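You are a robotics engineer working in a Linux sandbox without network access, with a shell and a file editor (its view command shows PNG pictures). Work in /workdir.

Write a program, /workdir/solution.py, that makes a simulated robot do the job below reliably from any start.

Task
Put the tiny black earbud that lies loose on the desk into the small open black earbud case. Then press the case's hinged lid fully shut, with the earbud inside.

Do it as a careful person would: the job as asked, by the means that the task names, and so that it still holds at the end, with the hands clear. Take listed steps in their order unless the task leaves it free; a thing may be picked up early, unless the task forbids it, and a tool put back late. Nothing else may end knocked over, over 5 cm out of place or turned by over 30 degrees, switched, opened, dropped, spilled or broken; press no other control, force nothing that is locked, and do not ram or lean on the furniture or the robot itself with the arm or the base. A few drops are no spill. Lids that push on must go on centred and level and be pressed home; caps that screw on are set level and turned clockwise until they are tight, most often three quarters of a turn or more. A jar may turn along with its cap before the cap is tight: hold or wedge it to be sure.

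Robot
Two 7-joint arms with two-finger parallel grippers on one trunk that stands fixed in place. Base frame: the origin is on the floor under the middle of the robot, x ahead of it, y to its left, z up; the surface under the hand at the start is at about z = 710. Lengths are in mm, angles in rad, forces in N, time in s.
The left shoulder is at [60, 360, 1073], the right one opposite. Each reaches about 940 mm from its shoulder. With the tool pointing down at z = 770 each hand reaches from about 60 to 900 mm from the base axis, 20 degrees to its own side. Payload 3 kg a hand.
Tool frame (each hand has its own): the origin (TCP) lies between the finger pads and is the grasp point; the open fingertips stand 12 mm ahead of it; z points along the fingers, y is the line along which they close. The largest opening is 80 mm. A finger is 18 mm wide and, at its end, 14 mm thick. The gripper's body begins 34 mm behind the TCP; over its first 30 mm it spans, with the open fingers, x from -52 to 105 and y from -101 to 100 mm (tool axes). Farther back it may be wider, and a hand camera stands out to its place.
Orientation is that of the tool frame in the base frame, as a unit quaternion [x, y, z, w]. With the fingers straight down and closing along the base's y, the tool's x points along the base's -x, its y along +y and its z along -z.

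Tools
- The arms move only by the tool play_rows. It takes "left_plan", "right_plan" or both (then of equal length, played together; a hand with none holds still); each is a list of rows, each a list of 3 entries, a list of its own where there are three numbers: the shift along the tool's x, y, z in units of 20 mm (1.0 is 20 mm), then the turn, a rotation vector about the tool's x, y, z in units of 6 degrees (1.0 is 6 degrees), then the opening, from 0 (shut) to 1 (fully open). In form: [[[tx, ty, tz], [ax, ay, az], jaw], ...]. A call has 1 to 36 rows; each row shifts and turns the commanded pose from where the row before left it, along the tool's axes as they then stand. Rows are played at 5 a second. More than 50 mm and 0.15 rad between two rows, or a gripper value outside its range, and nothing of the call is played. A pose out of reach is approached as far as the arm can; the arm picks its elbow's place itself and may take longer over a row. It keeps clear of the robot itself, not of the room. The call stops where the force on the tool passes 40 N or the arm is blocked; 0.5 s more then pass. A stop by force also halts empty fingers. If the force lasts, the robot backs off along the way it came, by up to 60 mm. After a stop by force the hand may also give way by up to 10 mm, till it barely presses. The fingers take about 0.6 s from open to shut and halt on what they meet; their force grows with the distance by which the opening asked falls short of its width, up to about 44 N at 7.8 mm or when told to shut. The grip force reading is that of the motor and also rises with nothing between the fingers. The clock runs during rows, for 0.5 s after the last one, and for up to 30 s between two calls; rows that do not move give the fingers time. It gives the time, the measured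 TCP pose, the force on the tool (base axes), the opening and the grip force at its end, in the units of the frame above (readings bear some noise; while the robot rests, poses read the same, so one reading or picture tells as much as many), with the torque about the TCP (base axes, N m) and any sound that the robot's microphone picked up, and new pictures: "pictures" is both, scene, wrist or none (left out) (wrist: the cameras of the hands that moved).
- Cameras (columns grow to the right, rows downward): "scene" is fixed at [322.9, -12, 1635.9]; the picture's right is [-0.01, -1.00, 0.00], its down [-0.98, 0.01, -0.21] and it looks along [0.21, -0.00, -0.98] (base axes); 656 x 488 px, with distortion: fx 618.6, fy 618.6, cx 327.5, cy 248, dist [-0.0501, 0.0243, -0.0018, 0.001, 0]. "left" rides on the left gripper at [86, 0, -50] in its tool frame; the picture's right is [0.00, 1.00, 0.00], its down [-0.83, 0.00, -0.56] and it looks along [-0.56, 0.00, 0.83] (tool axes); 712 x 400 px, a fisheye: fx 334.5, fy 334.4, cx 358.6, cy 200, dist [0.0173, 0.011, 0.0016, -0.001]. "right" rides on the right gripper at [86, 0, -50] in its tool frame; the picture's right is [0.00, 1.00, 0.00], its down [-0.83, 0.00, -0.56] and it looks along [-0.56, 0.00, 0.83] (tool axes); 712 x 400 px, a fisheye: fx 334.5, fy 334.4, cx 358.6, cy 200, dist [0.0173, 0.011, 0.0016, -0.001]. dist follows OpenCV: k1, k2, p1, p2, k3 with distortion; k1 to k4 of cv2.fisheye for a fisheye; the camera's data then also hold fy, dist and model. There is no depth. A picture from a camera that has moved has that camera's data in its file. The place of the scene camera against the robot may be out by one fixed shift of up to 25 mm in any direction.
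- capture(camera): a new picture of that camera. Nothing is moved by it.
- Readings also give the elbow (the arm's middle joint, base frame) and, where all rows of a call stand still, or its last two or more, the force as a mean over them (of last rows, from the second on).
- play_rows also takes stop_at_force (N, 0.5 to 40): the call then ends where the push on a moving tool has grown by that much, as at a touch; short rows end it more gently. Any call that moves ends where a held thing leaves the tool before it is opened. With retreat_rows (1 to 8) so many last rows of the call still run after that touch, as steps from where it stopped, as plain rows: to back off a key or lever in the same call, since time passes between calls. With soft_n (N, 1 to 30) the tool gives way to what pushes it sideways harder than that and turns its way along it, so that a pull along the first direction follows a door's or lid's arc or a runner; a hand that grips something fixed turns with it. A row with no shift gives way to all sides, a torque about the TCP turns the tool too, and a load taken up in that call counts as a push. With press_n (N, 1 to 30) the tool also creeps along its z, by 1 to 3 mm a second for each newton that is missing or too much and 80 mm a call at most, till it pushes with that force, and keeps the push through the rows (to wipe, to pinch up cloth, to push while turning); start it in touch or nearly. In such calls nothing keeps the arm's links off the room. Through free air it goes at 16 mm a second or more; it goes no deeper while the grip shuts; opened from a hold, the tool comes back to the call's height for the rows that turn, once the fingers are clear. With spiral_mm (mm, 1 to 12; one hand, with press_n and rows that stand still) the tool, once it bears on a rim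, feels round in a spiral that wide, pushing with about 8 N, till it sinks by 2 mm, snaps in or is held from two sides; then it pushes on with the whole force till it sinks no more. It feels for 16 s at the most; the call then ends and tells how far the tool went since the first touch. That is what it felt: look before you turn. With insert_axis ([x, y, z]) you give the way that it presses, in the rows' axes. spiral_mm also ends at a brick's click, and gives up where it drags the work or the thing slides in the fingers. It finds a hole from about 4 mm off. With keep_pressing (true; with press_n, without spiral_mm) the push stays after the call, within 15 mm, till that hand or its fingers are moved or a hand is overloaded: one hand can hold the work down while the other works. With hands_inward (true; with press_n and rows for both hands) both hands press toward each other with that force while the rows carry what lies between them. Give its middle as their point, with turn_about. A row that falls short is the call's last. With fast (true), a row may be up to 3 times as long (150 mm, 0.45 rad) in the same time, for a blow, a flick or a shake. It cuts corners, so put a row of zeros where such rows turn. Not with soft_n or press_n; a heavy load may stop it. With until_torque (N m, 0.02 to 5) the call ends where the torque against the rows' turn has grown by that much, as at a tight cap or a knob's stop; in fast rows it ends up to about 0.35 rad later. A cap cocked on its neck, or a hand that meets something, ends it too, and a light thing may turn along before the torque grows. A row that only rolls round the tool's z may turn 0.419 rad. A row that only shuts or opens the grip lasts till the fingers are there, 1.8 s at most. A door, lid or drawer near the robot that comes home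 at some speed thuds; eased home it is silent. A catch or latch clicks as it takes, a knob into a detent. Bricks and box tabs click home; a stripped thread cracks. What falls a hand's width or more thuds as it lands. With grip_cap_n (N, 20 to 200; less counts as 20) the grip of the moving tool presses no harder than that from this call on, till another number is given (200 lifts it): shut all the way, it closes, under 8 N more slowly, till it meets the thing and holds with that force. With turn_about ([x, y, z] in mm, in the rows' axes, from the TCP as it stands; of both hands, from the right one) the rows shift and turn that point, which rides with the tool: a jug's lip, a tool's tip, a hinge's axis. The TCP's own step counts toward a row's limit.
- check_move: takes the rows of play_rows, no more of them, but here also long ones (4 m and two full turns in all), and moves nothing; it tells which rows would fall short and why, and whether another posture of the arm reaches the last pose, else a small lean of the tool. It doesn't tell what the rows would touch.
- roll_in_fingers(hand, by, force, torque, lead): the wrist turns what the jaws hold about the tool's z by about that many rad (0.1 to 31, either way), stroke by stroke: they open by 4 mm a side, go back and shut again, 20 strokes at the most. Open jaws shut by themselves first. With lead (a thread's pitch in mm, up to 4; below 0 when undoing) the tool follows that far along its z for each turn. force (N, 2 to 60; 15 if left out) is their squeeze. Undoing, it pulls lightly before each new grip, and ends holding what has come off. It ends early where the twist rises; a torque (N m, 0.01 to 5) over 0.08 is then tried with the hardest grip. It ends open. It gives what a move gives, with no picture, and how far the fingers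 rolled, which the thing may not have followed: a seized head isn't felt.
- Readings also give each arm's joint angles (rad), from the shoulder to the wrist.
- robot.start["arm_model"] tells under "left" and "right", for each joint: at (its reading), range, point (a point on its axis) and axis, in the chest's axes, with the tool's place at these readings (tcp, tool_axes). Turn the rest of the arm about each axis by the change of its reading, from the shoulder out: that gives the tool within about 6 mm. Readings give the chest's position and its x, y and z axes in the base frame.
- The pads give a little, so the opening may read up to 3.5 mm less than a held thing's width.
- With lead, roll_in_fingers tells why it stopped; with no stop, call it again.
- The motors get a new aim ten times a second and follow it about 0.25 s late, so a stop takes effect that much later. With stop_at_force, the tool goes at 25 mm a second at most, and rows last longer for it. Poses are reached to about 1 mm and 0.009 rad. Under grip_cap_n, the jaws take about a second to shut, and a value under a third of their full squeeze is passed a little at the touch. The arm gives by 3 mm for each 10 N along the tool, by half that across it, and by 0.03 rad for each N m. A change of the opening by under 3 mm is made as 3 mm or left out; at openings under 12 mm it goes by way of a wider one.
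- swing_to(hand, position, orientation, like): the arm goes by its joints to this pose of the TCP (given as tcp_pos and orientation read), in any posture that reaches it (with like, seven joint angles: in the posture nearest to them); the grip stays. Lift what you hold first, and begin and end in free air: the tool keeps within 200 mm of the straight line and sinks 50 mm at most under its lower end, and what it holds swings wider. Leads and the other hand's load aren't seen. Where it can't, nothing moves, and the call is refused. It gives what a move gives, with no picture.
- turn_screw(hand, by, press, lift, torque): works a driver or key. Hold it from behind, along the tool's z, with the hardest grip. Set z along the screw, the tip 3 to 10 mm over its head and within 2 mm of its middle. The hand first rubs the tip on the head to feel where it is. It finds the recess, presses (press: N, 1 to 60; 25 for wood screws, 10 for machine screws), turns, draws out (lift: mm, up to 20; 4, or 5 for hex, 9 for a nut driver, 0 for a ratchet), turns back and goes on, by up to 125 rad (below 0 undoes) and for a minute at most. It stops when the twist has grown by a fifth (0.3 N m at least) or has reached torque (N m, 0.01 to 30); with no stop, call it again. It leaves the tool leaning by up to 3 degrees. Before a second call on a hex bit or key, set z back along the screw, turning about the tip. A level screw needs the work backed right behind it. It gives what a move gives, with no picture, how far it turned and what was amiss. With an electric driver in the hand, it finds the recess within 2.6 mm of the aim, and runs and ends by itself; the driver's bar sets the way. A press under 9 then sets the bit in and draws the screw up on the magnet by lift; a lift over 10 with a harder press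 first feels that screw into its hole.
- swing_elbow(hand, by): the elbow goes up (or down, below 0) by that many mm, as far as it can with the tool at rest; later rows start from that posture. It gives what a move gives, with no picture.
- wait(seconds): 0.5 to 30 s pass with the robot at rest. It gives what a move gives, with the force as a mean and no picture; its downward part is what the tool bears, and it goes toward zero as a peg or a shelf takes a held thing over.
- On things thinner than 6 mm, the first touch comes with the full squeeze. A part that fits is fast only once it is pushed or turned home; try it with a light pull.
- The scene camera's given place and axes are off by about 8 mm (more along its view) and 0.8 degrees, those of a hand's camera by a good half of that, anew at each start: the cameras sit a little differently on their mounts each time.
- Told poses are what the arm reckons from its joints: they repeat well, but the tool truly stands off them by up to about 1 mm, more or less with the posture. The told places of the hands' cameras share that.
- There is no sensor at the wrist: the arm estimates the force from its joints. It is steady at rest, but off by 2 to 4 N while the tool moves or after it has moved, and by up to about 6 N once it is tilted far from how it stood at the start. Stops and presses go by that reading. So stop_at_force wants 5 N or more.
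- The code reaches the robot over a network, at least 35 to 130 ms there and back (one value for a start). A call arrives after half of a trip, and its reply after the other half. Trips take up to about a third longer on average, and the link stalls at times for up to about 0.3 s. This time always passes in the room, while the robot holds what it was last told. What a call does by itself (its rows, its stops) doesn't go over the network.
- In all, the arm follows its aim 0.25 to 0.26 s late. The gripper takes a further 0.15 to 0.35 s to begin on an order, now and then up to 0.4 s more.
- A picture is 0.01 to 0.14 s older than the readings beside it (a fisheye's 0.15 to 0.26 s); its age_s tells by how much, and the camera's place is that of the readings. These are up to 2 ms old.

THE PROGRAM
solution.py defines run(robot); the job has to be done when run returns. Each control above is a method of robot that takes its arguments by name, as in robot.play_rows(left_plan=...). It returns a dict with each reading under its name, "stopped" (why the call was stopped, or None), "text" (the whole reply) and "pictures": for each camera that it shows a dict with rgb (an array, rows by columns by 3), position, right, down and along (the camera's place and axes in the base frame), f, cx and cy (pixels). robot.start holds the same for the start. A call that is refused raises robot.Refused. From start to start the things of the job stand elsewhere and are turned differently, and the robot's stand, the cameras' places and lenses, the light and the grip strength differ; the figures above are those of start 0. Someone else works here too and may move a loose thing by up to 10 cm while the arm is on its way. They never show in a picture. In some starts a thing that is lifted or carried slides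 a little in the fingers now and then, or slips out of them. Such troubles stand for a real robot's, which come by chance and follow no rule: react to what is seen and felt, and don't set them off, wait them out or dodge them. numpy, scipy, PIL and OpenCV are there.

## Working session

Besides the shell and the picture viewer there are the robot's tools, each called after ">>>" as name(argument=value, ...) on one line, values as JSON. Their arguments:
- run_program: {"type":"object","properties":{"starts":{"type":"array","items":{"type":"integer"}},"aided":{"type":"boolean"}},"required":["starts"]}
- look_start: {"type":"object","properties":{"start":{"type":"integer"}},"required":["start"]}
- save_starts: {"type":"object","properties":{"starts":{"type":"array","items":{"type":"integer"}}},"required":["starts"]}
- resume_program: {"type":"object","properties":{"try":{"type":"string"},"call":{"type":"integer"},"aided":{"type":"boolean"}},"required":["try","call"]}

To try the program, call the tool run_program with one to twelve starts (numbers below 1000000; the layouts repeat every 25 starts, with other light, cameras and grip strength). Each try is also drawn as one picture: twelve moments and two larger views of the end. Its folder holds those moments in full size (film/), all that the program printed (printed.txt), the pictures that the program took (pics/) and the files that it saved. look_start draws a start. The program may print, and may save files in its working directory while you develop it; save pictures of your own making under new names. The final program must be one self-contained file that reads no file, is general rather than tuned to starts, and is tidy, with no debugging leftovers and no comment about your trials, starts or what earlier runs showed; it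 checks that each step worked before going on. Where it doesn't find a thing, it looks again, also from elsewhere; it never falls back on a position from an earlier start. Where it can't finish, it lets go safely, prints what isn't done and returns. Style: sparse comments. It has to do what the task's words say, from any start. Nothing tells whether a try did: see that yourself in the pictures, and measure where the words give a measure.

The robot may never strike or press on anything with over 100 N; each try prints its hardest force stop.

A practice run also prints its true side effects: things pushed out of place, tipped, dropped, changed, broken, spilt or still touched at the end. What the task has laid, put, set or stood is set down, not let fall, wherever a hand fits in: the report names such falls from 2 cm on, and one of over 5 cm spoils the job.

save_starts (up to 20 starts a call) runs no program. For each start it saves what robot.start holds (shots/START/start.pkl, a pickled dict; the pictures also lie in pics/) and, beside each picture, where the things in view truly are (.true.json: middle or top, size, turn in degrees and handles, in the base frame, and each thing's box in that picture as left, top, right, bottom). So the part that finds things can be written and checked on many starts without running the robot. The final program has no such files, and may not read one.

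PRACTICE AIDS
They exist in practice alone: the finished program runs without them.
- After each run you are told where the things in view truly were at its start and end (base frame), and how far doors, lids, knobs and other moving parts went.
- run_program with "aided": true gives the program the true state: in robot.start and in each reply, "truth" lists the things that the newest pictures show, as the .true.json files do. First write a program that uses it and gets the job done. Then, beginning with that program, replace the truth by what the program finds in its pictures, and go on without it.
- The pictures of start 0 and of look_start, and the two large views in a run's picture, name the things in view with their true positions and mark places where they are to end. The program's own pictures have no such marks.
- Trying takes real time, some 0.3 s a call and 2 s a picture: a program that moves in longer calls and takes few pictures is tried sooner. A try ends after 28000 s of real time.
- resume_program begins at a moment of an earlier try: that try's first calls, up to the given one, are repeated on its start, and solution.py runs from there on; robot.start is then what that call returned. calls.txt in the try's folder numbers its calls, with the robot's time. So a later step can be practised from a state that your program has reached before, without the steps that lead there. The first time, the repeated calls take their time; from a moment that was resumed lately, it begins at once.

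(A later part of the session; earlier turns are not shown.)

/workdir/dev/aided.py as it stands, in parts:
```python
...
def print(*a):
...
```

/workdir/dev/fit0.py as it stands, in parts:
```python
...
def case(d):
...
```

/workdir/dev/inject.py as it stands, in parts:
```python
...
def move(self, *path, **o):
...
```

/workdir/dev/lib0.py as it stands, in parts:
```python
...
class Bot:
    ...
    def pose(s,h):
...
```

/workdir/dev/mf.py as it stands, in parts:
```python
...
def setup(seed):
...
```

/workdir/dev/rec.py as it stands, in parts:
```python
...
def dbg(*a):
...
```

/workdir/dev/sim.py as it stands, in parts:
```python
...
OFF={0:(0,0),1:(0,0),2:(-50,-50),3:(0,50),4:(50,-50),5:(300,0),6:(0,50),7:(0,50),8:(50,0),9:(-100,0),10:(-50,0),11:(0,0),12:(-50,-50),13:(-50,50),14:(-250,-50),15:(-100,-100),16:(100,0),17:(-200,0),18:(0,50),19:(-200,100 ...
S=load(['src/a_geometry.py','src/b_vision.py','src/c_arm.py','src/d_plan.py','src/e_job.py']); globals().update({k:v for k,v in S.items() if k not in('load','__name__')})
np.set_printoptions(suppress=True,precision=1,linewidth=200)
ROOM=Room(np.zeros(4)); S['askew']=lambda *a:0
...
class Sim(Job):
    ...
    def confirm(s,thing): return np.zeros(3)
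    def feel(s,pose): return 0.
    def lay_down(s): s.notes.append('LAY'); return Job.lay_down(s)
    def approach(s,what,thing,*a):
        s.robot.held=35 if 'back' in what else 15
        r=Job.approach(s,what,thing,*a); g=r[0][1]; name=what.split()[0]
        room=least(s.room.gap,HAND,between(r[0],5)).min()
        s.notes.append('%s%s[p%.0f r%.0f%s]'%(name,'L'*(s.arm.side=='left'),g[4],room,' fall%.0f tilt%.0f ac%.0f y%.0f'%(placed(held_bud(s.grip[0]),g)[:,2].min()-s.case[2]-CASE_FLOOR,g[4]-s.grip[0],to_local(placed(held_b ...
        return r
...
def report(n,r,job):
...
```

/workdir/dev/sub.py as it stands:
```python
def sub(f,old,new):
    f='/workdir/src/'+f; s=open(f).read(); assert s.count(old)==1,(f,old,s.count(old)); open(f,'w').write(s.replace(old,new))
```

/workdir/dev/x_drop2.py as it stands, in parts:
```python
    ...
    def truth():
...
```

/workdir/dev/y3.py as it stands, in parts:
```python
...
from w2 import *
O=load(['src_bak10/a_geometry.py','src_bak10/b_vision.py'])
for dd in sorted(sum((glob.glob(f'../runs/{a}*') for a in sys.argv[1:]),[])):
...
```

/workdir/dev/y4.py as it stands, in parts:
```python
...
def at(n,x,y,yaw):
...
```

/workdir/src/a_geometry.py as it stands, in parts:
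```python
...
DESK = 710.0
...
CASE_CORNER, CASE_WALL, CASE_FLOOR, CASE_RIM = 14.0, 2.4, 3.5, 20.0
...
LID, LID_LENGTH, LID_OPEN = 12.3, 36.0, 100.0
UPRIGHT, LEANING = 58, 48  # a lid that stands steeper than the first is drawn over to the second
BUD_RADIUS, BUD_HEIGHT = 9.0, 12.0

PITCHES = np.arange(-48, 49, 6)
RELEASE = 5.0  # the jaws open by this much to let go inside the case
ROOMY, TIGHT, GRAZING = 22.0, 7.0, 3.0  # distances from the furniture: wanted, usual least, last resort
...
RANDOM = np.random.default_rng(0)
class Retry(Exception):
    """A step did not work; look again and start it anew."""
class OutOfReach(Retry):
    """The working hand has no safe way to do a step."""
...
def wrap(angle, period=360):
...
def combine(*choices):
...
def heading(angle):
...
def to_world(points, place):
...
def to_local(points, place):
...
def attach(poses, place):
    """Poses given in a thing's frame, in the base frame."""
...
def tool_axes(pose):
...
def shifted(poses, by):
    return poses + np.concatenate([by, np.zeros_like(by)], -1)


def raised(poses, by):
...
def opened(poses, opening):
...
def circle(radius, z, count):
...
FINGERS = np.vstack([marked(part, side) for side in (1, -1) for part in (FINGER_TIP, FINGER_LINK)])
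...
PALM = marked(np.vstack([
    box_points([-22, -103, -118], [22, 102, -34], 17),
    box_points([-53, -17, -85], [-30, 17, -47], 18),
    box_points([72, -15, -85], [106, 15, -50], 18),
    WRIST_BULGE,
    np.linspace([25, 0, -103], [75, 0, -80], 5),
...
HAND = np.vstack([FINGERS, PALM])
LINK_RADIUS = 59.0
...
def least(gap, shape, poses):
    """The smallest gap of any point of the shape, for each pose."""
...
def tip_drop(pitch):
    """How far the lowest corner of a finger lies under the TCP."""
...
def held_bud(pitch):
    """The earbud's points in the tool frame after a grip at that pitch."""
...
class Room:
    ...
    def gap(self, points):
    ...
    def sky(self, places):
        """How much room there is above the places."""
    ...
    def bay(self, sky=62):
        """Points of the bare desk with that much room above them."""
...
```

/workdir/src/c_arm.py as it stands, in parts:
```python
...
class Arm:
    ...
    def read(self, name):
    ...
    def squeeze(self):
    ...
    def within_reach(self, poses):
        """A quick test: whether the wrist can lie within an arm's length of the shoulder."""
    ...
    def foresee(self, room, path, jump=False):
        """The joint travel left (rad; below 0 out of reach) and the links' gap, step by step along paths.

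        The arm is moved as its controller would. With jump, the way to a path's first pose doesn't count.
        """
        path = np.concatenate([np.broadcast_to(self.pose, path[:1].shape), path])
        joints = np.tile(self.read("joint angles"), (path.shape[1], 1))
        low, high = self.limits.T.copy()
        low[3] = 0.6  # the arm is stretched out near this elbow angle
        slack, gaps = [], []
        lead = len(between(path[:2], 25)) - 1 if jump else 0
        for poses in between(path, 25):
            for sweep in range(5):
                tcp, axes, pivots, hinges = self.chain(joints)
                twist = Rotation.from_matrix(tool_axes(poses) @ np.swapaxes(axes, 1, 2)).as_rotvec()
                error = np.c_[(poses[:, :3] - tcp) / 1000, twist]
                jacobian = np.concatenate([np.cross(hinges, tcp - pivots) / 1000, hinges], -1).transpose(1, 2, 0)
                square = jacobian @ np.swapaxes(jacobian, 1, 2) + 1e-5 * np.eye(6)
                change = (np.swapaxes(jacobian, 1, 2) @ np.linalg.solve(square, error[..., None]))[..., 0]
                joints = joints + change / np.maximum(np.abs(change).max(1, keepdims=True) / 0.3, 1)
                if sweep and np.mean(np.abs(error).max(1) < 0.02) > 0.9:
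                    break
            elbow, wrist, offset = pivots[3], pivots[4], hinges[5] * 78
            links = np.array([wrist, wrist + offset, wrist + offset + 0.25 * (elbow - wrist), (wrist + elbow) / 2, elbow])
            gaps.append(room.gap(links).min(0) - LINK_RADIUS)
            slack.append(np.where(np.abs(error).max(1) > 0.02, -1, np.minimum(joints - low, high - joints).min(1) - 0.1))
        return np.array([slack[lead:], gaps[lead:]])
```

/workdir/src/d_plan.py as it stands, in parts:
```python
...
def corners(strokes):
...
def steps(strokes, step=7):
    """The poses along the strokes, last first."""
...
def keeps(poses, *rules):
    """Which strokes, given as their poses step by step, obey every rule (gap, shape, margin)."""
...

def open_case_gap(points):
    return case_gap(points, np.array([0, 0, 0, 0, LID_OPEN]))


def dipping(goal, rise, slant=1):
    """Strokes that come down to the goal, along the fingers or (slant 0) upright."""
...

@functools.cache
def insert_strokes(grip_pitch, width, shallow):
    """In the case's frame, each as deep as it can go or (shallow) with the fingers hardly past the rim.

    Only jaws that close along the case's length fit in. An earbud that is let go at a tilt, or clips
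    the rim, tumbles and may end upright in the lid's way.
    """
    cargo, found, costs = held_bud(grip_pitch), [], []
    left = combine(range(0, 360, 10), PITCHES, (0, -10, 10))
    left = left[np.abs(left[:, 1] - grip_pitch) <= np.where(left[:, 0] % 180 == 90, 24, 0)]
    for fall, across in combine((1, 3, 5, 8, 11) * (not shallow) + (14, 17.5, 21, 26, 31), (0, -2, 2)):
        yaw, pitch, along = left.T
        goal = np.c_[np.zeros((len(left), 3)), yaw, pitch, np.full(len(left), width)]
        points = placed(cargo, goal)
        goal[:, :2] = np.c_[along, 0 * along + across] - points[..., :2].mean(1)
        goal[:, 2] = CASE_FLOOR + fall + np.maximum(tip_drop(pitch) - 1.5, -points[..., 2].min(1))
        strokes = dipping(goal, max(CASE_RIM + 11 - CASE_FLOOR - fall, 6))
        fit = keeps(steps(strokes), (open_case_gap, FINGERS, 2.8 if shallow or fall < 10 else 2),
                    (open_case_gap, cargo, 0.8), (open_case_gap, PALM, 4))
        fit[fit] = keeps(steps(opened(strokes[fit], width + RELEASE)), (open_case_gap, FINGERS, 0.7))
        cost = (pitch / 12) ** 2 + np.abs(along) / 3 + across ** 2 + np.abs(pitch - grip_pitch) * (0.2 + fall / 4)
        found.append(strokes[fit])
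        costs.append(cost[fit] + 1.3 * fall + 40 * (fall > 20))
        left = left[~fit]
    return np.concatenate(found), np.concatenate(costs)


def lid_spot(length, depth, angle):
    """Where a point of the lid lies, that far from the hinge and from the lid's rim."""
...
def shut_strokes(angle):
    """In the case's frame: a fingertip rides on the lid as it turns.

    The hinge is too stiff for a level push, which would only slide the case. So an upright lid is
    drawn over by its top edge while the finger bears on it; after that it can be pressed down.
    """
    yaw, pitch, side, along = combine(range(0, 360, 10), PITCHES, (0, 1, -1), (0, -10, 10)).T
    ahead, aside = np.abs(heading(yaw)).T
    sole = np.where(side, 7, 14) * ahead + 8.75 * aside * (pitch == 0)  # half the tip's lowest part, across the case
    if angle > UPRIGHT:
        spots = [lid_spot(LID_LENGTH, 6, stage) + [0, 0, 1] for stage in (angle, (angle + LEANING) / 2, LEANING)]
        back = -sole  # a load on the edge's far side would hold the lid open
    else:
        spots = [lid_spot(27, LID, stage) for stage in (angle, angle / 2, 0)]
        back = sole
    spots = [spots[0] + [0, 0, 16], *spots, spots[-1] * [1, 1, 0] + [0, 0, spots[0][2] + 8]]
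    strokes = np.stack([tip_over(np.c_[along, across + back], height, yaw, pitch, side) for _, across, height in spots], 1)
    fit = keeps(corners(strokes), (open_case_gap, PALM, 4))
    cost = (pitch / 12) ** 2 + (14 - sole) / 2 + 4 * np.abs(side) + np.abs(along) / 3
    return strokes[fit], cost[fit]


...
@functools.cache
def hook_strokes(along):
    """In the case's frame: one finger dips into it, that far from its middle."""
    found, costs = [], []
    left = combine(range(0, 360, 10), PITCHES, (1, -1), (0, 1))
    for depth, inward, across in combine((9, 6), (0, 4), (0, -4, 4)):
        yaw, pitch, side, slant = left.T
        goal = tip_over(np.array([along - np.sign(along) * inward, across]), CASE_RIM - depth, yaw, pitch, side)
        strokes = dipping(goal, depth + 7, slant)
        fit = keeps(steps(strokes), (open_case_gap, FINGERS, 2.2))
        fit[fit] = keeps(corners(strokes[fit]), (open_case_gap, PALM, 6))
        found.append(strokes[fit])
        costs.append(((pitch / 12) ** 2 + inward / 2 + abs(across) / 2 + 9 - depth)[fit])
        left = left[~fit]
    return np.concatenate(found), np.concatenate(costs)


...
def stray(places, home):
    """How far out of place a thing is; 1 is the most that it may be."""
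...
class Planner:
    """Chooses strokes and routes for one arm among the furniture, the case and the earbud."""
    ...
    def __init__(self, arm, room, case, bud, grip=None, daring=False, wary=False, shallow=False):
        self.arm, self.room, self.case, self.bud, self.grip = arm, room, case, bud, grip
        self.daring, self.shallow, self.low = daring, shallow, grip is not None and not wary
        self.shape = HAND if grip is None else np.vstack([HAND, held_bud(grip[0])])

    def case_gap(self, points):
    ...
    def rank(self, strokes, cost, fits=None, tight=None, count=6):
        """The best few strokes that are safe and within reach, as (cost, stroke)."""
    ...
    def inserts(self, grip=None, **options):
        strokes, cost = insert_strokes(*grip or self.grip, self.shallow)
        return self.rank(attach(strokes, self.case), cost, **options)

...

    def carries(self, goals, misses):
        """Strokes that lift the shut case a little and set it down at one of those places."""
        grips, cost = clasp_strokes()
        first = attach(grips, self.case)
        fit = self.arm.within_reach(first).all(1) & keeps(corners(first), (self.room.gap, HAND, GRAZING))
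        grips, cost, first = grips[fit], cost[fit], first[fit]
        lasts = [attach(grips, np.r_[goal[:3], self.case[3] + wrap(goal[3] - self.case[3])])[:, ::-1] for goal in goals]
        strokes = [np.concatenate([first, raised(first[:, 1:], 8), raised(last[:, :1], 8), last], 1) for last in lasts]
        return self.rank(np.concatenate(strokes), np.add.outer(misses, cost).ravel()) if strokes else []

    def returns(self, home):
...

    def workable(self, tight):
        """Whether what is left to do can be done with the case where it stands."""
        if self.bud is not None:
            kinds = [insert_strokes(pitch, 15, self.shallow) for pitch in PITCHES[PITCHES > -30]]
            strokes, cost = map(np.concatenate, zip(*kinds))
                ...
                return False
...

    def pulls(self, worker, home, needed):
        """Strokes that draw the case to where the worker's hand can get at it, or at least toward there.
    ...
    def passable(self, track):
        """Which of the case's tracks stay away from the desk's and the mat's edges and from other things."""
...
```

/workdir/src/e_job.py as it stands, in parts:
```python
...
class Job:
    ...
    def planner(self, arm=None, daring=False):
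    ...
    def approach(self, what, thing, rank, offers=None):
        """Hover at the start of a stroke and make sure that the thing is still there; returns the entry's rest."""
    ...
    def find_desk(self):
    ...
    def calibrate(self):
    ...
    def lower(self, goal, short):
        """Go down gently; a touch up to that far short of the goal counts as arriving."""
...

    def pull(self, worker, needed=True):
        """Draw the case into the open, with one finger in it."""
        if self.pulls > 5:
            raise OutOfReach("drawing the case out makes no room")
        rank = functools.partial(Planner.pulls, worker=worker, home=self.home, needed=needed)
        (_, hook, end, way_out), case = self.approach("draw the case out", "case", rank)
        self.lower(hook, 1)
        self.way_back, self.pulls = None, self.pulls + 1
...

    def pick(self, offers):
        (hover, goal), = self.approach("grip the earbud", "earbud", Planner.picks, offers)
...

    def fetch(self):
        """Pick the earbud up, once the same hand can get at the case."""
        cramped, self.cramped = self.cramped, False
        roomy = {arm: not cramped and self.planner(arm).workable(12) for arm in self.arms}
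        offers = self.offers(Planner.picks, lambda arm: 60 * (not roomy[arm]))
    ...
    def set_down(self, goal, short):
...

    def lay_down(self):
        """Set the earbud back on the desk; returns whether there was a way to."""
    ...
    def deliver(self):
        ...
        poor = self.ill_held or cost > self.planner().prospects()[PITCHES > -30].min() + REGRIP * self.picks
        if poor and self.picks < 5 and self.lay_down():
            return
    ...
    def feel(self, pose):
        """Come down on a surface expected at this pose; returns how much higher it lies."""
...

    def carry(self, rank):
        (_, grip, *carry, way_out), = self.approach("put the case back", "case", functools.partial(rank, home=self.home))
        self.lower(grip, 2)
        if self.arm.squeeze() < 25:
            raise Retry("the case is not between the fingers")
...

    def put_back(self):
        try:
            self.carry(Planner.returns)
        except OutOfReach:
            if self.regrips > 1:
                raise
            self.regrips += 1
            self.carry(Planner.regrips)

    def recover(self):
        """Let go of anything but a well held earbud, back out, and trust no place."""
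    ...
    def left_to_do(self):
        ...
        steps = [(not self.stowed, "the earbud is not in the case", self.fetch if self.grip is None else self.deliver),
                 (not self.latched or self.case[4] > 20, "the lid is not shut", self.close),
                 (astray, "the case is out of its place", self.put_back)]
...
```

```bash
cd /workdir/dev; export OMP_NUM_THREADS=1; cat > y8.py <<'E'
from y4 import *
from mf import setup
def lid_clasps():
    side, skew, pitch, along, slant, up = combine(range(0, 360, 90), (0, -12, 12, -24, 24), np.arange(-48,73,6), (0, -12, 12, -22, 22), (1, 0),(0,1)).T
    endwise = side % 180 > 0
    tipz=np.where(endwise,28+4*up,36+10*up)
    goal = np.c_[along, 0*along+27, tipz + tip_drop(pitch), side + skew, pitch, np.where(endwise, 80, 30)]
    strokes = dipping(goal, 62-tipz, slant)
    fit = np.where(endwise, along == 0, np.abs(skew) < 20) & ((pitch != 0) | (slant == 1))
    fit[fit] = keeps(steps(strokes[fit]), (open_case_gap, HAND, 3))
    cost = (pitch / 14) ** 2 + np.abs(along) / 3 + 8 * endwise + np.abs(skew) / 2 + np.abs(slant - 1)
    return strokes[fit], cost[fit]
G,C=lid_clasps(); print(len(G))
def test(tag,job):
    job.find_desk(); job.calibrate(); out=[]
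    for arm in job.arms:
        p=job.planner(arm,daring=True); st=attach(G,p.case); g=least(ROOM.gap,HAND,corners(st)).min(0)
        rk=p.rank(st,C,count=400); ok=np.array([any(np.allclose((s[:,:3]),st[i][:,:3]) and abs(wrap(s[0,3]-st[i,0,3]))<1 and s[0,4]==st[i,0,4] for _,s in rk) for i in range(len(G))]) if rk else np.zeros(len(G),bool)
        best=''
        if ok.any():
            dx,dy,tw=combine(range(-90,91,15),range(-90,91,15),(0,-25,25,-50,50)).T
            goals=p.case[:4]+np.c_[dx,dy,0*dx,tw]; now,*left=spatial.KDTree(ROOM.bay()).query(np.vstack([p.case[:3],goals[:,:3]]))[0]; left=np.array(left)
            good=(left<now-12)&p.passable(np.linspace(p.case[:4]+0*goals,goals,6))
            S['clasp_strokes']=lambda:(G[ok][:40],C[ok][:40]*0)
            r=p.carries(goals[good],left[good]*5)
            if r: s=r[0][1]; best='now %.0f -> %s yaw %.0f pitch %.0f open %.0f turn %.0f cost %.0f'%(now,(s[-2,:2]-s[1,:2]).round(),s[1,3],s[1,4],s[1,5],s[-1,3]-s[0,3],r[0][0]/5)
        out.append('%s hand %.0f n%d %s'%(arm.side[0],g.max(),len(rk),best))
    print(tag,to_local(job.case[:3],ROOM.corner)[:2].round(),'%.0f'%wrap(job.case[3]),'|',' | '.join(out),flush=True)
test(521,at(21,559,84,-25)[1]); test(502,at(2,636,35,25)[1])
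for l in open('/tmp/mf_v7.txt'):
    if 'NONE' in l: s=int(l.split()[0]); test(s,setup(s)[2])
E
timeout 570 python y8.py
```

```text
3094
521 [316. 176.] -25 | r hand 31 n110 now 163 -> [-90. -15.] yaw 155 pitch 6 open 30 turn 0 cost 96 | l hand 31 n49 now 163 -> [-60. -15.] yaw -37 pitch 0 open 30 turn -25 cost 105
502 [244. 178.] 25 | r hand 9 n19 now 103 -> [-34. -27.] yaw 193 pitch 0 open 30 turn -25 cost 67 | l hand 9 n16 now 103 -> [-34. -27.] yaw -167 pitch 0 open 30 turn -25 cost 68
2005 [140.  60.] 111 | r hand 79 n74  | l hand 79 n0 
2020 [131. 219.] 178 | r hand 10 n0  | l hand 10 n5 
2026 [110. 277.] 77 | r hand 5 n0  | l hand 5 n2 
2036 [149. 208.] -171 | r hand 15 n14 now 105 -> [  3. -89.] yaw -81 pitch 72 open 80 turn -25 cost 20 | l hand 15 n40 now 105 -> [  3. -89.] yaw -93 pitch 66 open 80 turn -25 cost 29
2041 [165. 263.] -98 | r hand 1 n0  | l hand 1 n0 
2059 [113. 187.] 146 | r hand 8 n4 now 99 -> [-75. -90.] yaw -46 pitch 66 open 30 turn 0 cost 12 | l hand 8 n0 
2061 [130. 288.] -168 | r hand -10 n0  | l hand -10 n0 
2066 [181. 210.] -99 | r hand 22 n0  | l hand 22 n11 now 106 -> [ -1. -63.] yaw -189 pitch -12 open 80 turn 25 cost 41
2076 [123. 259.] 98 | r hand -7 n0  | l hand -7 n0 
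2080 [161. 134.] 120 | r hand 29 n0  | l hand 29 n0 
2086 [126. 245.] -161 | r hand -4 n0  | l hand -4 n0 
2091 [120. 271.] -133 | r hand 2 n0  | l hand 2 n0 
2101 [130. 249.] 103 | r hand -4 n0  | l hand -4 n0 
2105 [151.  66.] 89 | r hand 83 n12  | l hand 83 n0 
2118 [108. 253.] 145 | r hand 4 n1 now 161 -> [-83. -81.] yaw 211 pitch 72 open 80 turn -25 cost 85 | l hand 4 n1 now 161 -> [-83. -81.] yaw -149 pitch 72 open 80 turn -25 cost 85
2126 [107. 269.] 69 | r hand 11 n0  | l hand 11 n4 now 175 -> [-60. -90.] yaw -123 pitch 72 open 30 turn 0 cost 102
2141 [141. 268.] -120 | r hand 4 n0  | l hand 4 n0 
2161 [157. 204.] -151 | r hand 9 n8 now 100 -> [-11. -93.] yaw -85 pitch 72 open 80 turn -25 cost 33 | l hand 9 n0 
2176 [125. 265.] 97 | r hand -7 n0  | l hand -7 n0 
2186 [133. 293.] -153 | r hand -0 n0  | l hand -0 n0 
2191 [136. 286.] -131 | r hand 2 n0  | l hand 2 n0 
```

```bash
cd /workdir/dev; export OMP_NUM_THREADS=1; pkill -f mc.py; grep -c . /tmp/mc_v7.txt; grep FAIL /tmp/mc_v7.txt | cut -c1-250; python - <<'E'
from sub import sub
sub('d_plan.py','''@functools.cache
def clasp_strokes():
    """In the case's frame: grips on the shut case, across it or end to end."""
    side, skew, pitch, along, slant = combine(range(0, 360, 90), (0, -12, 12, -24, 24), PITCHES,
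                                              (0, -9, 9, -16, 16), (1, 0, 2)).T
    endwise = side % 180 > 0
    goal = np.c_[along, 0 * along, 3 + tip_drop(pitch), side + skew, pitch, np.where(endwise, 80, 58)]
    strokes = dipping(goal, CASE_RIM + LID + 4, slant)
    fit = np.where(endwise, along == 0, np.abs(skew) < 20) & ((pitch != 0) | (slant == 1))
    fit[fit] = keeps(steps(strokes[fit]), (functools.partial(case_gap, case=np.zeros(5)), HAND, 4))
    cost = (pitch / 14) ** 2 + np.abs(along) / 3 + 8 * endwise + np.abs(skew) / 2 + np.abs(slant - 1)
    return strokes[fit], cost[fit]
''','''@functools.cache
def clasp_strokes(lid):
    """In the case's frame: grips on the shut case or on its upright lid, across it or end to end."""
    side, skew, pitch, along, slant = combine(range(0, 360, 90), (0, -12, 12, -24, 24), range(-60, 79, 6),
                                              (0, -13, 13, -24, 24) if lid else (0, -9, 9, -16, 16), (1, 0, 2)).T
    endwise = side % 180 > 0
    goal = np.c_[along, 0 * along, 3 + tip_drop(pitch), side + skew, pitch, np.where(endwise, 80, 30 if lid else 58)]
    if lid:
        height = np.where(endwise, 41, 49 - (along / 9) ** 2)
        goal[:, :3] = np.c_[along, 0 * along + lid_spot(20, LID / 2, lid)[1], height] - 4 * tool_axes(goal)[..., 2]
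    strokes = dipping(goal, (62 if lid else 39.3) + tip_drop(pitch) - goal[:, 2], slant)
    fit = np.where(endwise, along == 0, np.abs(skew) < 20) & ((pitch != 0) | (slant == 1))
    fit &= np.abs(pitch) <= (90 if lid else PITCHES.max())
    fit[fit] = keeps(steps(strokes[fit]), (case_alone(lid), HAND, 4))
    cost = (pitch / 14) ** 2 + np.abs(along) / 3 + 8 * (endwise != bool(lid)) + np.abs(skew) / 2 + np.abs(slant - 1)
    return strokes[fit], cost[fit]
''')
sub('d_plan.py','''def open_case_gap(points):
    return case_gap(points, np.array([0, 0, 0, 0, LID_OPEN]))
''','''def case_alone(lid):
    """The gap to the case in its own frame."""
    return functools.partial(case_gap, case=np.array([0, 0, 0, 0, lid]))
''')
sub('d_plan.py','def insert_strokes(grip_pitch, width, shallow):','def insert_strokes(grip_pitch, width, lid, shallow):')
sub('d_plan.py','cargo, found, costs = held_bud(grip_pitch), [], []','cargo, gap, found, costs = held_bud(grip_pitch), case_alone(lid), [], []')
sub('d_plan.py','''        fit = keeps(steps(strokes), (open_case_gap, FINGERS, 2.8 if shallow or fall < 10 else 2),
                    (open_case_gap, cargo, 0.8), (open_case_gap, PALM, 4))
        fit[fit] = keeps(steps(opened(strokes[fit], width + RELEASE)), (open_case_gap, FINGERS, 0.7))
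''','''        fit = keeps(steps(strokes), (gap, FINGERS, 2.8 if shallow or fall < 10 else 2), (gap, cargo, 0.8), (gap, PALM, 4))
        fit[fit] = keeps(steps(opened(strokes[fit], width + RELEASE)), (gap, FINGERS, 0.7))
''')
sub('d_plan.py','fit = keeps(corners(strokes), (open_case_gap, PALM, 4))','fit = keeps(corners(strokes), (case_alone(LID_OPEN), PALM, 4))')
sub('d_plan.py','def hook_strokes(along):','def hook_strokes(along, lid):')
sub('d_plan.py','keeps(steps(strokes), (open_case_gap, FINGERS, 2.2))','keeps(steps(strokes), (case_alone(lid), FINGERS, 2.2))')
sub('d_plan.py','keeps(corners(strokes[fit]), (open_case_gap, PALM, 6))','keeps(corners(strokes[fit]), (case_alone(lid), PALM, 6))')
sub('d_plan.py','hook_strokes(along)\n','hook_strokes(along, self.lid)\n')
sub('d_plan.py','insert_strokes(*grip or self.grip, self.shallow)','insert_strokes(*grip or self.grip, self.lid, self.shallow)')
sub('d_plan.py','insert_strokes(pitch, 15, self.shallow)','insert_strokes(pitch, 15, self.lid, self.shallow)')
sub('d_plan.py','''        self.shape = HAND if grip is None''','''        self.lid = 0 if case is None or case[4] <= AJAR else 10 * int(case[4] / 10 + 0.65)
        self.shape = HAND if grip is None''')
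sub('a_geometry.py','''UPRIGHT, LEANING = 58, 48  # a lid that stands steeper than the first is drawn over to the second
''','''UPRIGHT, LEANING = 58, 48  # a lid that stands steeper than the first is drawn over to the second
AJAR = 20  # up to this angle, a picture doesn't tell the lid from a shut one
''')
sub('e_job.py','self.case[4] > 20,','self.case[4] > AJAR,')
sub('d_plan.py','''        """Strokes that lift the shut case a little and set it down at one of those places."""
        grips, cost = clasp_strokes()
        first = attach(grips, self.case)
        fit = self.arm.within_reach(first).all(1) & keeps(corners(first), (self.room.gap, HAND, GRAZING))
        grips, cost, first = grips[fit], cost[fit], first[fit]
        lasts = [attach(grips, np.r_[goal[:3], self.case[3] + wrap(goal[3] - self.case[3])])[:, ::-1] for goal in goals]
        strokes = [np.concatenate([first, raised(first[:, 1:], 8), raised(last[:, :1], 8), last], 1) for last in lasts]
        return self.rank(np.concatenate(strokes), np.add.outer(misses, cost).ravel()) if strokes else []
''','''        """Strokes that lift the case a little and set it down at one of those places."""
        def fits(strokes):
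            return keeps(steps(strokes, 14), (self.bud_gap, HAND, 4))

        grips, cost = clasp_strokes(self.lid)
        first = attach(grips, self.case)
        usable = [number for _, number in self.best(first, cost, count=len(cost))]
        usable = usable[::len(usable) * len(goals) // 150000 + 1]
        grips, cost, first = grips[usable], cost[usable], first[usable]
        lasts = [attach(grips, np.r_[goal[:3], self.case[3] + wrap(goal[3] - self.case[3])])[:, ::-1] for goal in goals]
        strokes = [np.concatenate([first, raised(first[:, 1:], 8), raised(last[:, :1], 8), last], 1) for last in lasts]
        return self.rank(np.concatenate(strokes), np.add.outer(misses, cost).ravel(), fits) if strokes else []
''')
E
grep -n "open_case_gap" ../src/*
```

```text
33
seed 1005 [630.  43.] 95 | 5 FAIL room 67 j 0.34 rows 127 laden 0 z0 stray 1.92 t33 no safe way to grip the earbud.
seed 1009 [555.  91.] 176 | 9 FAIL room 35 j 0.26 rows 118 laden 0 z0 stray 1.81 t96 no safe way to grip the earbud.
seed 1011 [569. 152.] -176 | 11 FAIL room 21 j 0.31 rows 133 laden 0 z0 stray 1.01 t48 no safe way to grip the earbud.
seed 1020 [590.  94.] 181 | 20 FAIL room 33 j 0.33 rows 122 laden 0 z0 stray 1.88 t51 no safe way to grip the earbud.
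seed 1026 [555. 180.] 64 | 1 FAIL room 19 j 0.32 rows 134 laden 0 z0 stray 1.55 t49 no safe way to grip the earbud.
seed 1030 [592.  53.] 118 | 5 FAIL room 41 j 0.34 rows 128 laden 0 z0 stray 1.49 t12 no safe way to grip the earbud.
```

```bash
cd /workdir/dev; export OMP_NUM_THREADS=1; python - <<'E'
from sub import sub
s=open('../src/d_plan.py').read()
a=s.index('    def carries(self'); b=s.index('    def workable(self')
s=s[:a]+'''    def clasps(self, **options):
        strokes, cost = clasp_strokes(self.lid)
        return self.rank(attach(strokes, self.case), cost, **options)

    def carries(self, goals, misses):
        """Strokes that lift the case a little and set it down at one of those places."""
        def fits(strokes):
            return keeps(steps(strokes, 14), (self.bud_gap, HAND, 4))

        goals = np.c_[goals[:, :3], self.case[3] + wrap(goals[:, 3] - self.case[3])]
        clasps = self.clasps(count=9999)
        if not clasps or not len(goals):
            return []
        cost, first = map(np.array, zip(*clasps[::len(clasps) * len(goals) // 150000 + 1]))
        lasts = [attach(shifted(first[:, ::-1], -self.case[:3]), goal - [0, 0, 0, self.case[3]]) for goal in goals]
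        strokes = [np.concatenate([first, raised(first[:, 1:], 8), raised(last[:, :1], 8), last], 1) for last in lasts]
        return self.rank(np.concatenate(strokes), np.add.outer(misses, cost).ravel(), fits)

    def returns(self, home):
        shifts = np.vstack([circle(radius, 0, count) for radius, count in ((0, 1), (14, 6), (26, 10), (35, 14))])
        spot, twist = combine(range(len(shifts)), (0, -10, 10, -19, 19)).T
        shifts = shifts[spot.astype(int)]
        goals = home[:4] + np.c_[shifts, twist]
        miss = (np.linalg.norm(shifts, axis=1) / 11) ** 2 + (twist / 7) ** 2
        good = self.passable(np.array([np.broadcast_to(home[:4], goals.shape), goals]))
        return self.carries(goals[good], miss[good])

    def rescues(self, home):
        """Strokes that carry the case some way toward the open and toward how it stood at home."""
        def plight(places):
            return (np.linalg.norm(places[:, :2] - home[:2], axis=1) + np.abs(wrap(places[:, 3] - home[3]))
                    + 2.5 * np.maximum(62 - self.room.sky(places), 0))

        here = self.case[:4]
        goals = here + combine(*[range(-120, 121, 15)] * 2, [0], range(-90, 91, 15))
        goals = goals[plight(goals) < plight(here[None]) - 15]
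        goals = goals[self.passable(np.linspace(here + 0 * goals, goals, 8))]
        return self.carries(goals, plight(goals) / 2)

    def returnable(self, home):
        """Whether the case is in its place, or could be taken back there once it is shut."""
        shut = Planner(self.arm, self.room, np.r_[self.case[:4], 0], None)
        return stray(self.case, home) < 0.72 or bool(shut.clasps(tight=15, count=1))

'''+s[b:]
open('../src/d_plan.py','w').write(s)
sub('c_arm.py','gaps.append(room.gap(links).min(0) - LINK_RADIUS)','gaps.append(np.minimum(room.gap(links), links[..., 2] - DESK).min(0) - LINK_RADIUS)')
sub('e_job.py','''        """Draw the case into the open, with one finger in it."""
        if self.pulls > 5:
            raise OutOfReach("drawing the case out makes no room")
        rank = functools.partial(Planner.pulls, worker=worker, home=self.home, needed=needed)
        (_, hook, end, way_out), case = self.approach("draw the case out", "case", rank)
''','''        """Draw the case into the open, with one finger in it; failing that, carry it by its lid."""
        if self.pulls > 5:
            raise OutOfReach("drawing the case out makes no room")
        rank = functools.partial(Planner.pulls, worker=worker, home=self.home, needed=needed)
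        try:
            (_, hook, end, way_out), case = self.approach("draw the case out", "case", rank)
        except OutOfReach:
            if not needed:
                raise
            self.pulls += 1
            return self.carry(Planner.rescues)
''')
sub('e_job.py','''        cramped, self.cramped = self.cramped, False
''','''        cramped, self.cramped = self.cramped or self.stranded(), False
''')
sub('e_job.py','''    def fetch(self):
''','''    def stranded(self):
        return not any(self.planner(arm).returnable(self.home) for arm in self.arms)

    def fetch(self):
''')
sub('e_job.py','''        if poor and self.picks < 5 and self.lay_down():''','''        if (poor and self.picks < 5 or self.picks < 2 and self.stranded()) and self.lay_down():''')
sub('e_job.py','self.approach("put the case back", "case", functools','self.approach("carry the case", "case", functools')
sub('e_job.py','if self.arm.squeeze() < 25:','if self.arm.squeeze() < grip[5] / 4:')
sub('e_job.py','self.carry(Planner.regrips)','self.carry(Planner.rescues)')
sub('a_geometry.py','''    return poses + np.concatenate([by, np.zeros_like(by)], -1)''','''    return poses + np.concatenate([by, np.zeros_like(by)], -1)''')
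s=open('sim.py').read()
s=s.replace("s.robot.held=35 if 'back' in what else 15","s.robot.held=(35 if s.case[4]<20 else 11) if 'carry' in what else 15")
s=s.replace("if name=='draw' else ''))","if name=='draw' else ' lid%.0f o%.0f %.0fmm %.0fdeg'%(s.case[4],g[5],np.linalg.norm(r[0][4,:2]-g[:2]),r[0][4,3]-g[3]) if name=='carry' else ''))")
s=s.replace("    def feel(s,pose): return 0.","    def feel(s,pose): return 0.\n    def carry(s,rank):\n        Job.carry(s,rank)\n        if s.case[4]>90 and s.arm.pose[5]<40: s.case[4]=90")
open('sim.py','w').write(s)
E
cat > y9.py <<'E'
"""Full offline runs on given hard places: python y9.py 521 502 2005 ..."""
from y4 import *
from mf import setup
import io,contextlib,traceback
REAL={521:(21,559,84,-25),502:(2,636,35,25),508:(8,602,170,0)}
_shut=Job.shut
def shut(s):
    up=s.case[4]>UPRIGHT; _shut(s)
    if up: s.case[:2]+=heading(s.case[3]+90)*s.rng.uniform(2,13); s.case[3]+=s.rng.normal()*7
Job.shut=shut
for k in map(int,sys.argv[1:]):
    r,job=at(*REAL[k]) if k in REAL else setup(k)[1:]; job.rng=np.random.default_rng(k)
    print(k,to_local(job.truth[0][:3],ROOM.corner)[:2].round(),'%.0f'%wrap(job.truth[0][3]),end=' | '); out=io.StringIO()
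    try:
        with contextlib.redirect_stdout(out): report(k%25,r,job)
    except Exception: print(traceback.format_exc()[-600:])
    L=out.getvalue().splitlines(); print(L[-1] if L else '',*sorted(set(l[14:] for l in L[:-1])),flush=True)
E
(timeout 570 python y9.py 521 2005 2020 2026 2036 2041 2059 > /tmp/a.txt 2>&1 &); timeout 570 python y9.py 502 2066 2105 2118 2126 2161 2141 > /tmp/b.txt 2>&1; sleep 3; cat /tmp/a.txt /tmp/b.txt
```

```text
521 [316. 176.] -25 | 21 ok room 7 j 0.32 rows 452 laden 73 z181 stray 0.64 t80 carry[p12 r16 lid100 o30 47mm 0deg] grip[p-12 r74 o46 d4] put[p-12 r7 fall18 tilt0 ac-0 y-90] shut[p6 r25] shut[p0 r23]
2005 [140.  60.] 111 | 5 ok room 9 j 0.20 rows 687 laden 55 z69 stray 0.83 t72 carry[p-36 r21 lid100 o80 47mm 0deg] carry[p-36 r21 lid100 o80 47mm 0deg] carry[p-36 r21 lid100 o80 47mm 0deg] carry[p-36 r21 lid100 o80 47mm 0deg] carry[p-36 r21 lid100 o80 47mm 0deg] carry[p-36 r21 lid100 o80 47mm 0deg] grip[p-36 r9 o80 d27] LAY grip[p-36 r48 o46 d0] put[p-42 r14 fall31 tilt-6 ac-0 y-90] shut[p-36 r31] shut[p-36 r33] the case is not between the fingers.
2020 [131. 219.] 178 | 20 ok room 4 j 0.22 rows 694 laden 57 z49 stray 0.70 t83 carryL[p-36 r3 lid100 o30 137mm -30deg] drawL[p-24 r36 30mm] gripL[p-12 r27 o46 d3] LAY gripL[p-12 r74 o46 d-0] putL[p-12 r26 fall18 tilt0 ac0 y-90] shutL[p12 r24] shutL[p24 r24] carry[p-24 r12 lid0 o80 89mm 17deg]
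2026 [110. 277.] 77 | 1 ok room 4 j 0.14 rows 579 laden 28 z46 stray 0.70 t87 carryL[p72 r4 lid100 o30 92mm -15deg] drawL[p42 r20 165mm] gripL[p12 r67 o46 d3] putL[p12 r18 fall18 tilt0 ac-0 y90] shutL[p0 r33] shutL[p0 r25] carryL[p-36 r20 lid0 o80 159mm 4deg]
2036 [149. 208.] -171 | 11 FAIL room 6 j 0.14 rows 823 laden 0 z0 stray 1.34 t112 carry[p72 r10 lid100 o80 138mm 0deg] carryL[p72 r6 lid100 o80 154mm -15deg] carry[p72 r10 lid100 o80 138mm 0deg] carry[p72 r10 lid100 o80 138mm 0deg] carry[p72 r10 lid100 o80 138mm 0deg] carry[p72 r10 lid100 o80 138mm 0deg] no safe way to grip the earbud. the case is not between the fingers.
502 [244. 178.] 25 | 2 ok room 4 j 0.20 rows 553 laden 62 z49 stray 0.70 t53 draw[p48 r4 75mm] grip[p36 r20 o64 d10] LAY grip[p6 r22 o46 d6] put[p6 r24 fall11 tilt0 ac0 y90] shut[p0 r21] shut[p0 r21] carry[p0 r11 lid0 o80 3mm -10deg]
2066 [181. 210.] -99 | 16 FAIL room 11 j 0.19 rows 521 laden 0 z0 stray 1.92 t59 carryL[p-12 r12 lid100 o80 46mm 30deg] carryL[p-12 r12 lid100 o80 46mm 30deg] carryL[p-12 r12 lid100 o80 46mm 30deg] carryL[p-12 r12 lid100 o80 46mm 30deg] carryL[p-12 r12 lid100 o80 46mm 30deg] carryL[p-12 r12 lid100 o80 46mm 30deg] no safe way to grip the earbud. the case is not between the fingers.
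2105 [151.  66.] 89 | 5 FAIL room 19 j 0.15 rows 426 laden 0 z0 stray 1.05 t41 carry[p48 r20 lid100 o80 44mm 15deg] carry[p48 r20 lid100 o80 44mm 15deg] carry[p48 r20 lid100 o80 44mm 15deg] carry[p48 r20 lid100 o80 44mm 15deg] carry[p48 r20 lid100 o80 44mm 15deg] carry[p48 r20 lid100 o80 44mm 15deg] no safe way to grip the earbud. the case is not between the fingers.
2118 [108. 253.] 145 | 18 FAIL room 6 j 0.24 rows 767 laden 0 z0 stray 1.72 t110 carry[p72 r6 lid100 o80 75mm 0deg] carry[p72 r6 lid100 o80 75mm 0deg] carry[p72 r6 lid100 o80 75mm 0deg] carry[p72 r6 lid100 o80 75mm 0deg] carry[p72 r6 lid100 o80 75mm 0deg] carryL[p72 r6 lid100 o80 72mm 15deg] no safe way to grip the earbud. the case is not between the fingers.
2126 [107. 269.] 69 | 1 ok room 8 j 0.14 rows 539 laden 30 z46 stray 0.70 t72 carryL[p72 r8 lid100 o30 106mm 0deg] drawL[p36 r25 90mm] gripL[p12 r67 o46 d3] putL[p12 r12 fall18 tilt0 ac0 y90] shutL[p12 r27] shutL[p0 r29] carryL[p48 r17 lid0 o58 93mm -11deg]
2161 [157. 204.] -151 | 11 FAIL room 9 j 0.37 rows 444 laden 0 z0 stray 1.52 t86 carry[p-24 r5 lid100 o80 52mm -45deg] carry[p-24 r5 lid100 o80 52mm -45deg] carry[p-24 r5 lid100 o80 52mm -45deg] carry[p-24 r5 lid100 o80 52mm -45deg] carry[p-24 r5 lid100 o80 52mm -45deg] carry[p-24 r5 lid100 o80 52mm -45deg] no safe way to grip the earbud. the case is not between the fingers.
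2141 [141. 268.] -120 | 16 FAIL room 20 j 0.35 rows 137 laden 0 z0 stray 1.68 t22 no safe way to grip the earbud.
```

```bash
cd /workdir/dev; export OMP_NUM_THREADS=1; python - <<'E'
from sub import sub
s=open('../src/e_job.py').read()
a=s.index('    def pull(self'); b=s.index('    def pick(self')
s=s[:a]+'''    def trail(self, stroke, case):
        _, hook, end, way_out = stroke
        self.lower(hook, 1)
        self.way_back = None
        self.arm.move(end, way_out)
        self.case = case
        self.unsure.add("case")

    def carry(self, stroke):
        _, grip, *carry, way_out = stroke
        self.lower(grip, 2)
        if self.arm.squeeze() < grip[5] / 4:
            raise Retry("the case is not between the fingers")
        self.way_back = None
        self.arm.move(*carry[:-1])
        self.set_down(opened(carry[-1], min(grip[5] - 3, 77)), 12)
        self.case[:4] = np.r_[to_world(to_local(self.case[:3], grip), carry[-1]), self.case[3] + carry[-1][3] - grip[3]]
        self.unsure.add("case")
        self.arm.move(way_out)

    def pull(self, worker, needed=True):
        """Bring the case into the open: with one finger in it or, if that can't be done, by its lid."""
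        def rank(planner):
            return planner.pulls(worker, self.home, needed) or (planner.rescues(self.home) if needed else [])

        if self.pulls > 5:
            raise OutOfReach("moving the case makes no room")
        stroke, *place = self.approach("bring the case out", "case", rank)
        self.pulls += 1
        (self.trail if place else self.carry)(stroke, *place)

'''+s[b:]
a=s.index('    def carry(self, rank'); b=s.index('    def recover(self')
s=s[:a]+'''    def put_back(self):
        try:
            self.carry(*self.approach("put the case back", "case", lambda planner: planner.returns(self.home)))
        except OutOfReach:
            if self.regrips > 1:
                raise
            self.regrips += 1
            self.carry(*self.approach("put the case back", "case", lambda planner: planner.rescues(self.home)))

'''+s[b:]
open('../src/e_job.py','w').write(s)
sub('d_plan.py','self.carries(goals, plight(goals) / 2)','self.carries(goals, 40 + plight(goals) / 2)')
s=open('sim.py').read()
a=s.index("    def carry(s,rank)"); b=s.index("    def lay_down")
s=s[:a]+"""    def carry(s,stroke):
        s.robot.held={80:63,58:33,30:11}[round(stroke[1,5])]; Job.carry(s,stroke)
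        if s.case[4]>90 and stroke[1,5]<40: s.case[4]=90
"""+s[b:]
s=s.replace("s.robot.held=(35 if s.case[4]<20 else 11) if 'carry' in what else 15","s.robot.held=15").replace("name=what.split()[0]","name={4:'draw',6:'carry'}[len(r[0])] if 'the case' in what else what.split()[0]")
open('sim.py','w').write(s)
E
cat inject.py; cat rec.py
(timeout 570 python y9.py 521 2005 2036 2041 2059 > /tmp/a.txt 2>&1 &); timeout 570 python y9.py 502 2066 2105 2118 2161 > /tmp/b.txt 2>&1; sleep 3; cat /tmp/a.txt /tmp/b.txt
```

```text
# ---- dev: the program drops the earbud itself once, somewhere on its way, to practise the recovery
_move = Arm.move; DROP = {}
def move(self, *path, **o):
    job = JOB[0]
    if not DROP and job.grip is not None and job.step == 'deliver' and span(self.pose, path[-1]) > 60:
        rng = np.random.default_rng(int(abs(self.robot.start['right_tcp_pos'][0] * 1000 + self.mount[0] * 1e5)))
        poses = between(np.array([self.pose, *path]), 22); k = DROP['k'] = int(rng.uniform(0.15, 1.0) * len(poses)) + 1
        self.play(poses[:k]); dbg('    INJECT drop at', self.pose)
        self.squeezing = False; self.play([opened(self.pose, 24)], hold=4); self.squeezing = True; self.play([self.pose], hold=8); self.resync()
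        raise Retry('injected drop')
    return _move(self, *path, **o)
Arm.move = move


# ---- dev: recording
import pickle, time
LOG = []
def dbg(*a):
    with open('dbg.txt', 'a') as f: print(*a, file=f)
np.set_printoptions(suppress=True, precision=2, linewidth=200)
def spy(name):
    f = globals()[name]
    def g(*a, **k):
        r = f(*a, **k); dbg('    ', name, len(LOG) - 1, r); return r
    globals()[name] = g
for n in ('find_case', 'find_bud', 'slip', 'filled', 'askew', 'calibrate'): spy(n)
class Tap:
    def __init__(s, robot): s.r, s.start, s.Refused, s.n, s.last = robot, robot.start, robot.Refused, 0, None
    def __getattr__(s, name):
        def call(**k):
            s.n += 1; r = s.last = getattr(s.r, name)(**k)
            if r.get('stopped'): dbg('    STOP', s.n, r['stopped'], '|', r['text'][:400].replace('\n', ' / '))
            for l in r['text'].splitlines():
                if l.startswith('heard'): dbg('    ', l)
            return r
        return call
_look, _next, _go, _feel = Job.look, Job.next_step, Job.go, Job.feel
def look(self):
    v = _look(self); r = self.robot.last; T = {t['name']: t for t in r.get('truth') or []}
    LOG.append(dict(tag=self.step, cam=self.arm.side, pic=r['pictures'][self.arm.side], read={k: v for k, v in self.arm.reply.items() if k not in ('pictures', 'arm_model', 'truth')},
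                    known={k: T.get(k) for k in ('earbud', 'earbud case', 'earbud case lid')}, corner=self.room and self.room.corner, laden=self.grip is not None, mount=self.arm.mount.copy(),
                    case=None if self.case is None else self.case.copy(), bud=None if self.bud is None else self.bud.copy()))
    if 'earbud case' in T and 'earbud case lid' in T: dbg('     truth', T['earbud case']['centre'], T['earbud case']['yaw'], T['earbud case lid']['now'], T.get('earbud', {}).get('centre'), T.get('earbud', {}).get('yaw'))
    return v
def next_step(self):
    s = _next(self); self.step = s and s.__name__; dbg(self.step, 'call', self.robot.n, 'cpu %.0f' % time.process_time(), self.room and self.room.corner if self.step == 'calibrate' else ''); return s
def go(self, ranked):
    e = _go(self, ranked); dbg('   go', self.arm.side, e and ('%.0f' % e[0], e[1][-1].round(0))); return e
def feel(self, pose):
    r = _feel(self, pose); dbg('     feel %.1f' % r); return r
Job.look, Job.next_step, Job.go, Job.feel = look, next_step, go, feel
_play = Arm.play; MIC = {}; MOVES = []
def play(self, poses, hold=0, **o):
    p0 = self.pose.copy(); j0 = self.read('joint angles')
    try: return _play(self, poses, hold, **o)
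    finally:
        MOVES.append(dict(n=self.robot.n, side=self.side, poses=np.array([p0, *poses]), j0=j0, j1=self.read('joint angles'), f=self.read('ft_force'), step=JOB[0].step, corner=JOB[0].room and JOB[0].room.corner))
        if WATCH and self.robot.start.get('truth') and JOB[0].room and least(JOB[0].room.gap, HAND, between(MOVES[-1]['poses'], 10)).min(initial=99) < 30:
            T = self.robot.r.capture(camera='scene').get('truth') or []
            now = {t['name']: t['now'] for t in T if t['name'].startswith('microphone') and 'now' in t}
            if any(abs(v - MIC.get(k, 0)) > 0.05 for k, v in now.items()): dbg('    MIC move', len(MOVES) - 1, now, MOVES[-1]['f'])
            MIC.update(now)
Arm.play = play; JOB = []; WATCH = True
_init = Job.__init__
def init(self, robot): JOB.append(self); self.step = None; _init(self, robot)
Job.__init__ = init
_run = run
def run(robot):
    try: _run(Tap(robot))
    finally: pickle.dump(LOG, open('log.pkl', 'wb')); pickle.dump(MOVES, open('moves.pkl', 'wb'))
521 [316. 176.] -25 | 21 ok room 7 j 0.32 rows 452 laden 73 z181 stray 0.64 t107 carry[p12 r16 lid100 o30 47mm 0deg] grip[p-12 r74 o46 d4] put[p-12 r7 fall18 tilt0 ac-0 y-90] shut[p6 r25] shut[p0 r23]
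2005 [140.  60.] 111 | 5 ok room 6 j 0.23 rows 572 laden 38 z54 stray 0.52 t25 carry[p-36 r21 lid100 o80 47mm 0deg] draw[p42 r48 60mm] gripL[p-30 r6 o80 d-9] putL[p-24 r26 fall18 tilt6 ac0 y-90] shutL[p18 r26] shutL[p18 r28] carryL[p36 r29 lid0 o80 52mm 2deg]
2036 [149. 208.] -171 | 11 ok room 11 j 0.23 rows 465 laden 34 z77 stray 0.70 t48 carry[p72 r10 lid100 o80 138mm 0deg] grip[p18 r24 o46 d-3] put[p18 r18 fall18 tilt0 ac-0 y100] shut[p18 r22] shut[p-18 r25] carry[p-30 r19 lid0 o58 110mm 13deg]
2041 [165. 263.] -98 | 16 FAIL room 20 j 0.35 rows 142 laden 0 z0 stray 1.98 t28 no safe way to grip the earbud.
2059 [113. 187.] 146 | 9 FAIL room 32 j 0.26 rows 118 laden 0 z0 stray 1.87 t95 no safe way to grip the earbud.
502 [244. 178.] 25 | 2 ok room 4 j 0.20 rows 553 laden 62 z49 stray 0.70 t91 draw[p48 r4 75mm] grip[p36 r20 o64 d10] LAY grip[p6 r22 o46 d6] put[p6 r24 fall11 tilt0 ac0 y90] shut[p0 r21] shut[p0 r21] carry[p0 r11 lid0 o80 3mm -10deg]
2066 [181. 210.] -99 | 16 ok room 9 j 0.19 rows 809 laden 20 z44 stray 0.70 t84 carryL[p-12 r12 lid100 o80 46mm 30deg] draw[p-30 r17 60mm] grip[p0 r22 o64 d-12] put[p0 r24 fall18 tilt0 ac-2 y70] shut[p0 r29] shut[p0 r29] carryL[p48 r10 lid0 o80 121mm -30deg] carry[p-36 r8 lid0 o80 108mm -9deg]
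2105 [151.  66.] 89 | 5 ok room 2 j 0.15 rows 727 laden 76 z81 stray 0.52 t36 carry[p48 r20 lid100 o80 44mm 15deg] draw[p-30 r78 45mm] gripL[p-30 r2 o80 d-21] LAY gripL[p-24 r22 o80 d6] putL[p-24 r20 fall18 tilt0 ac-2 y-80] shutL[p-24 r22] shutL[p0 r26] carryL[p-36 r30 lid0 o80 37mm 19deg]
2118 [108. 253.] 145 | 18 ok room 6 j 0.10 rows 596 laden 52 z50 stray 0.52 t55 carry[p72 r6 lid100 o80 75mm 0deg] draw[p18 r18 30mm] draw[p-36 r30 90mm] grip[p12 r19 o64 d13] put[p12 r17 fall18 tilt0 ac-0 y80] shut[p12 r24] shut[p0 r23] carry[p-24 r19 lid0 o58 74mm -30deg]
2161 [157. 204.] -151 | 11 ok room 5 j 0.28 rows 603 laden 38 z46 stray 0.70 t122 carry[p-24 r5 lid100 o80 52mm -45deg] draw[p-30 r9 45mm] draw[p-24 r22 90mm] grip[p-12 r24 o64 d-9] put[p-12 r22 fall14 tilt0 ac-0 y-80] shut[p-30 r23] shut[p-12 r22] carry[p-12 r25 lid0 o80 0mm 75deg] carry[p-30 r18 lid0 o58 118mm 15deg]
```

```bash
cd /workdir; cat > dev/x_carry.py <<'E'


# ---- dev: force lid carries of several kinds first
KINDS = [(80, 60, 79), (30, 60, 79), (30, -20, 20), (80, -60, -20), (30, -60, -30), (80, 20, 50)]
_fetch, _clasps, PLAN = Job.fetch, clasp_strokes, []
def fetch(self):
    global clasp_strokes
    if not PLAN: PLAN.extend([None] + [KINDS[i] for i in np.random.default_rng(int(abs(self.case[0]) * 7)).permutation(6)[:4]])
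    if len(PLAN) == 1: return _fetch(self)
    kind = PLAN.pop()
    def some(lid):
        s, c = _clasps(lid); k = (s[:, 1, 5] == kind[0]) & (s[:, 1, 4] >= kind[1]) & (s[:, 1, 4] <= kind[2])
        return s[k], RANDOM.uniform(0, 10, k.sum())
    clasp_strokes = some
    def rank(p):
        goals = np.r_[self.home[:2], self.case[2:4]] + combine(*[range(-40, 41, 20)] * 2, [0], (-20, 20))
        goals = goals[(np.linalg.norm(goals[:, :2] - self.case[:2], axis=1) > 25) & p.passable(np.linspace(self.case[:4] + 0 * goals, goals, 8))]
        return [] if p.daring else p.carries(goals, np.abs(wrap(goals[:, 3] - self.home[3])) / 4)
    try:
        stroke, = self.approach('test', 'case', rank)
        dbg('   CARRY', kind, 'grip', to_local(stroke[1, :3], self.case).round(), wrap(stroke[1, 3] - self.case[3]).round(), stroke[1, 4:], 'from', self.case)
        sq = Arm.squeeze
        def squeeze(arm): w = sq(arm); dbg('     width %.1f' % w, arm.read('ft_force')); return w
        Arm.squeeze = squeeze
        try: self.carry(stroke)
        finally: Arm.squeeze = sq
        dbg('     expect', self.case)
    except OutOfReach: dbg('   none', kind)
    finally: clasp_strokes = _clasps
Job.fetch = fetch
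E
cat src/a_geometry.py src/b_vision.py src/c_arm.py src/d_plan.py src/e_job.py dev/rec.py dev/x_carry.py > solution.py
```

```text
(no output)
```

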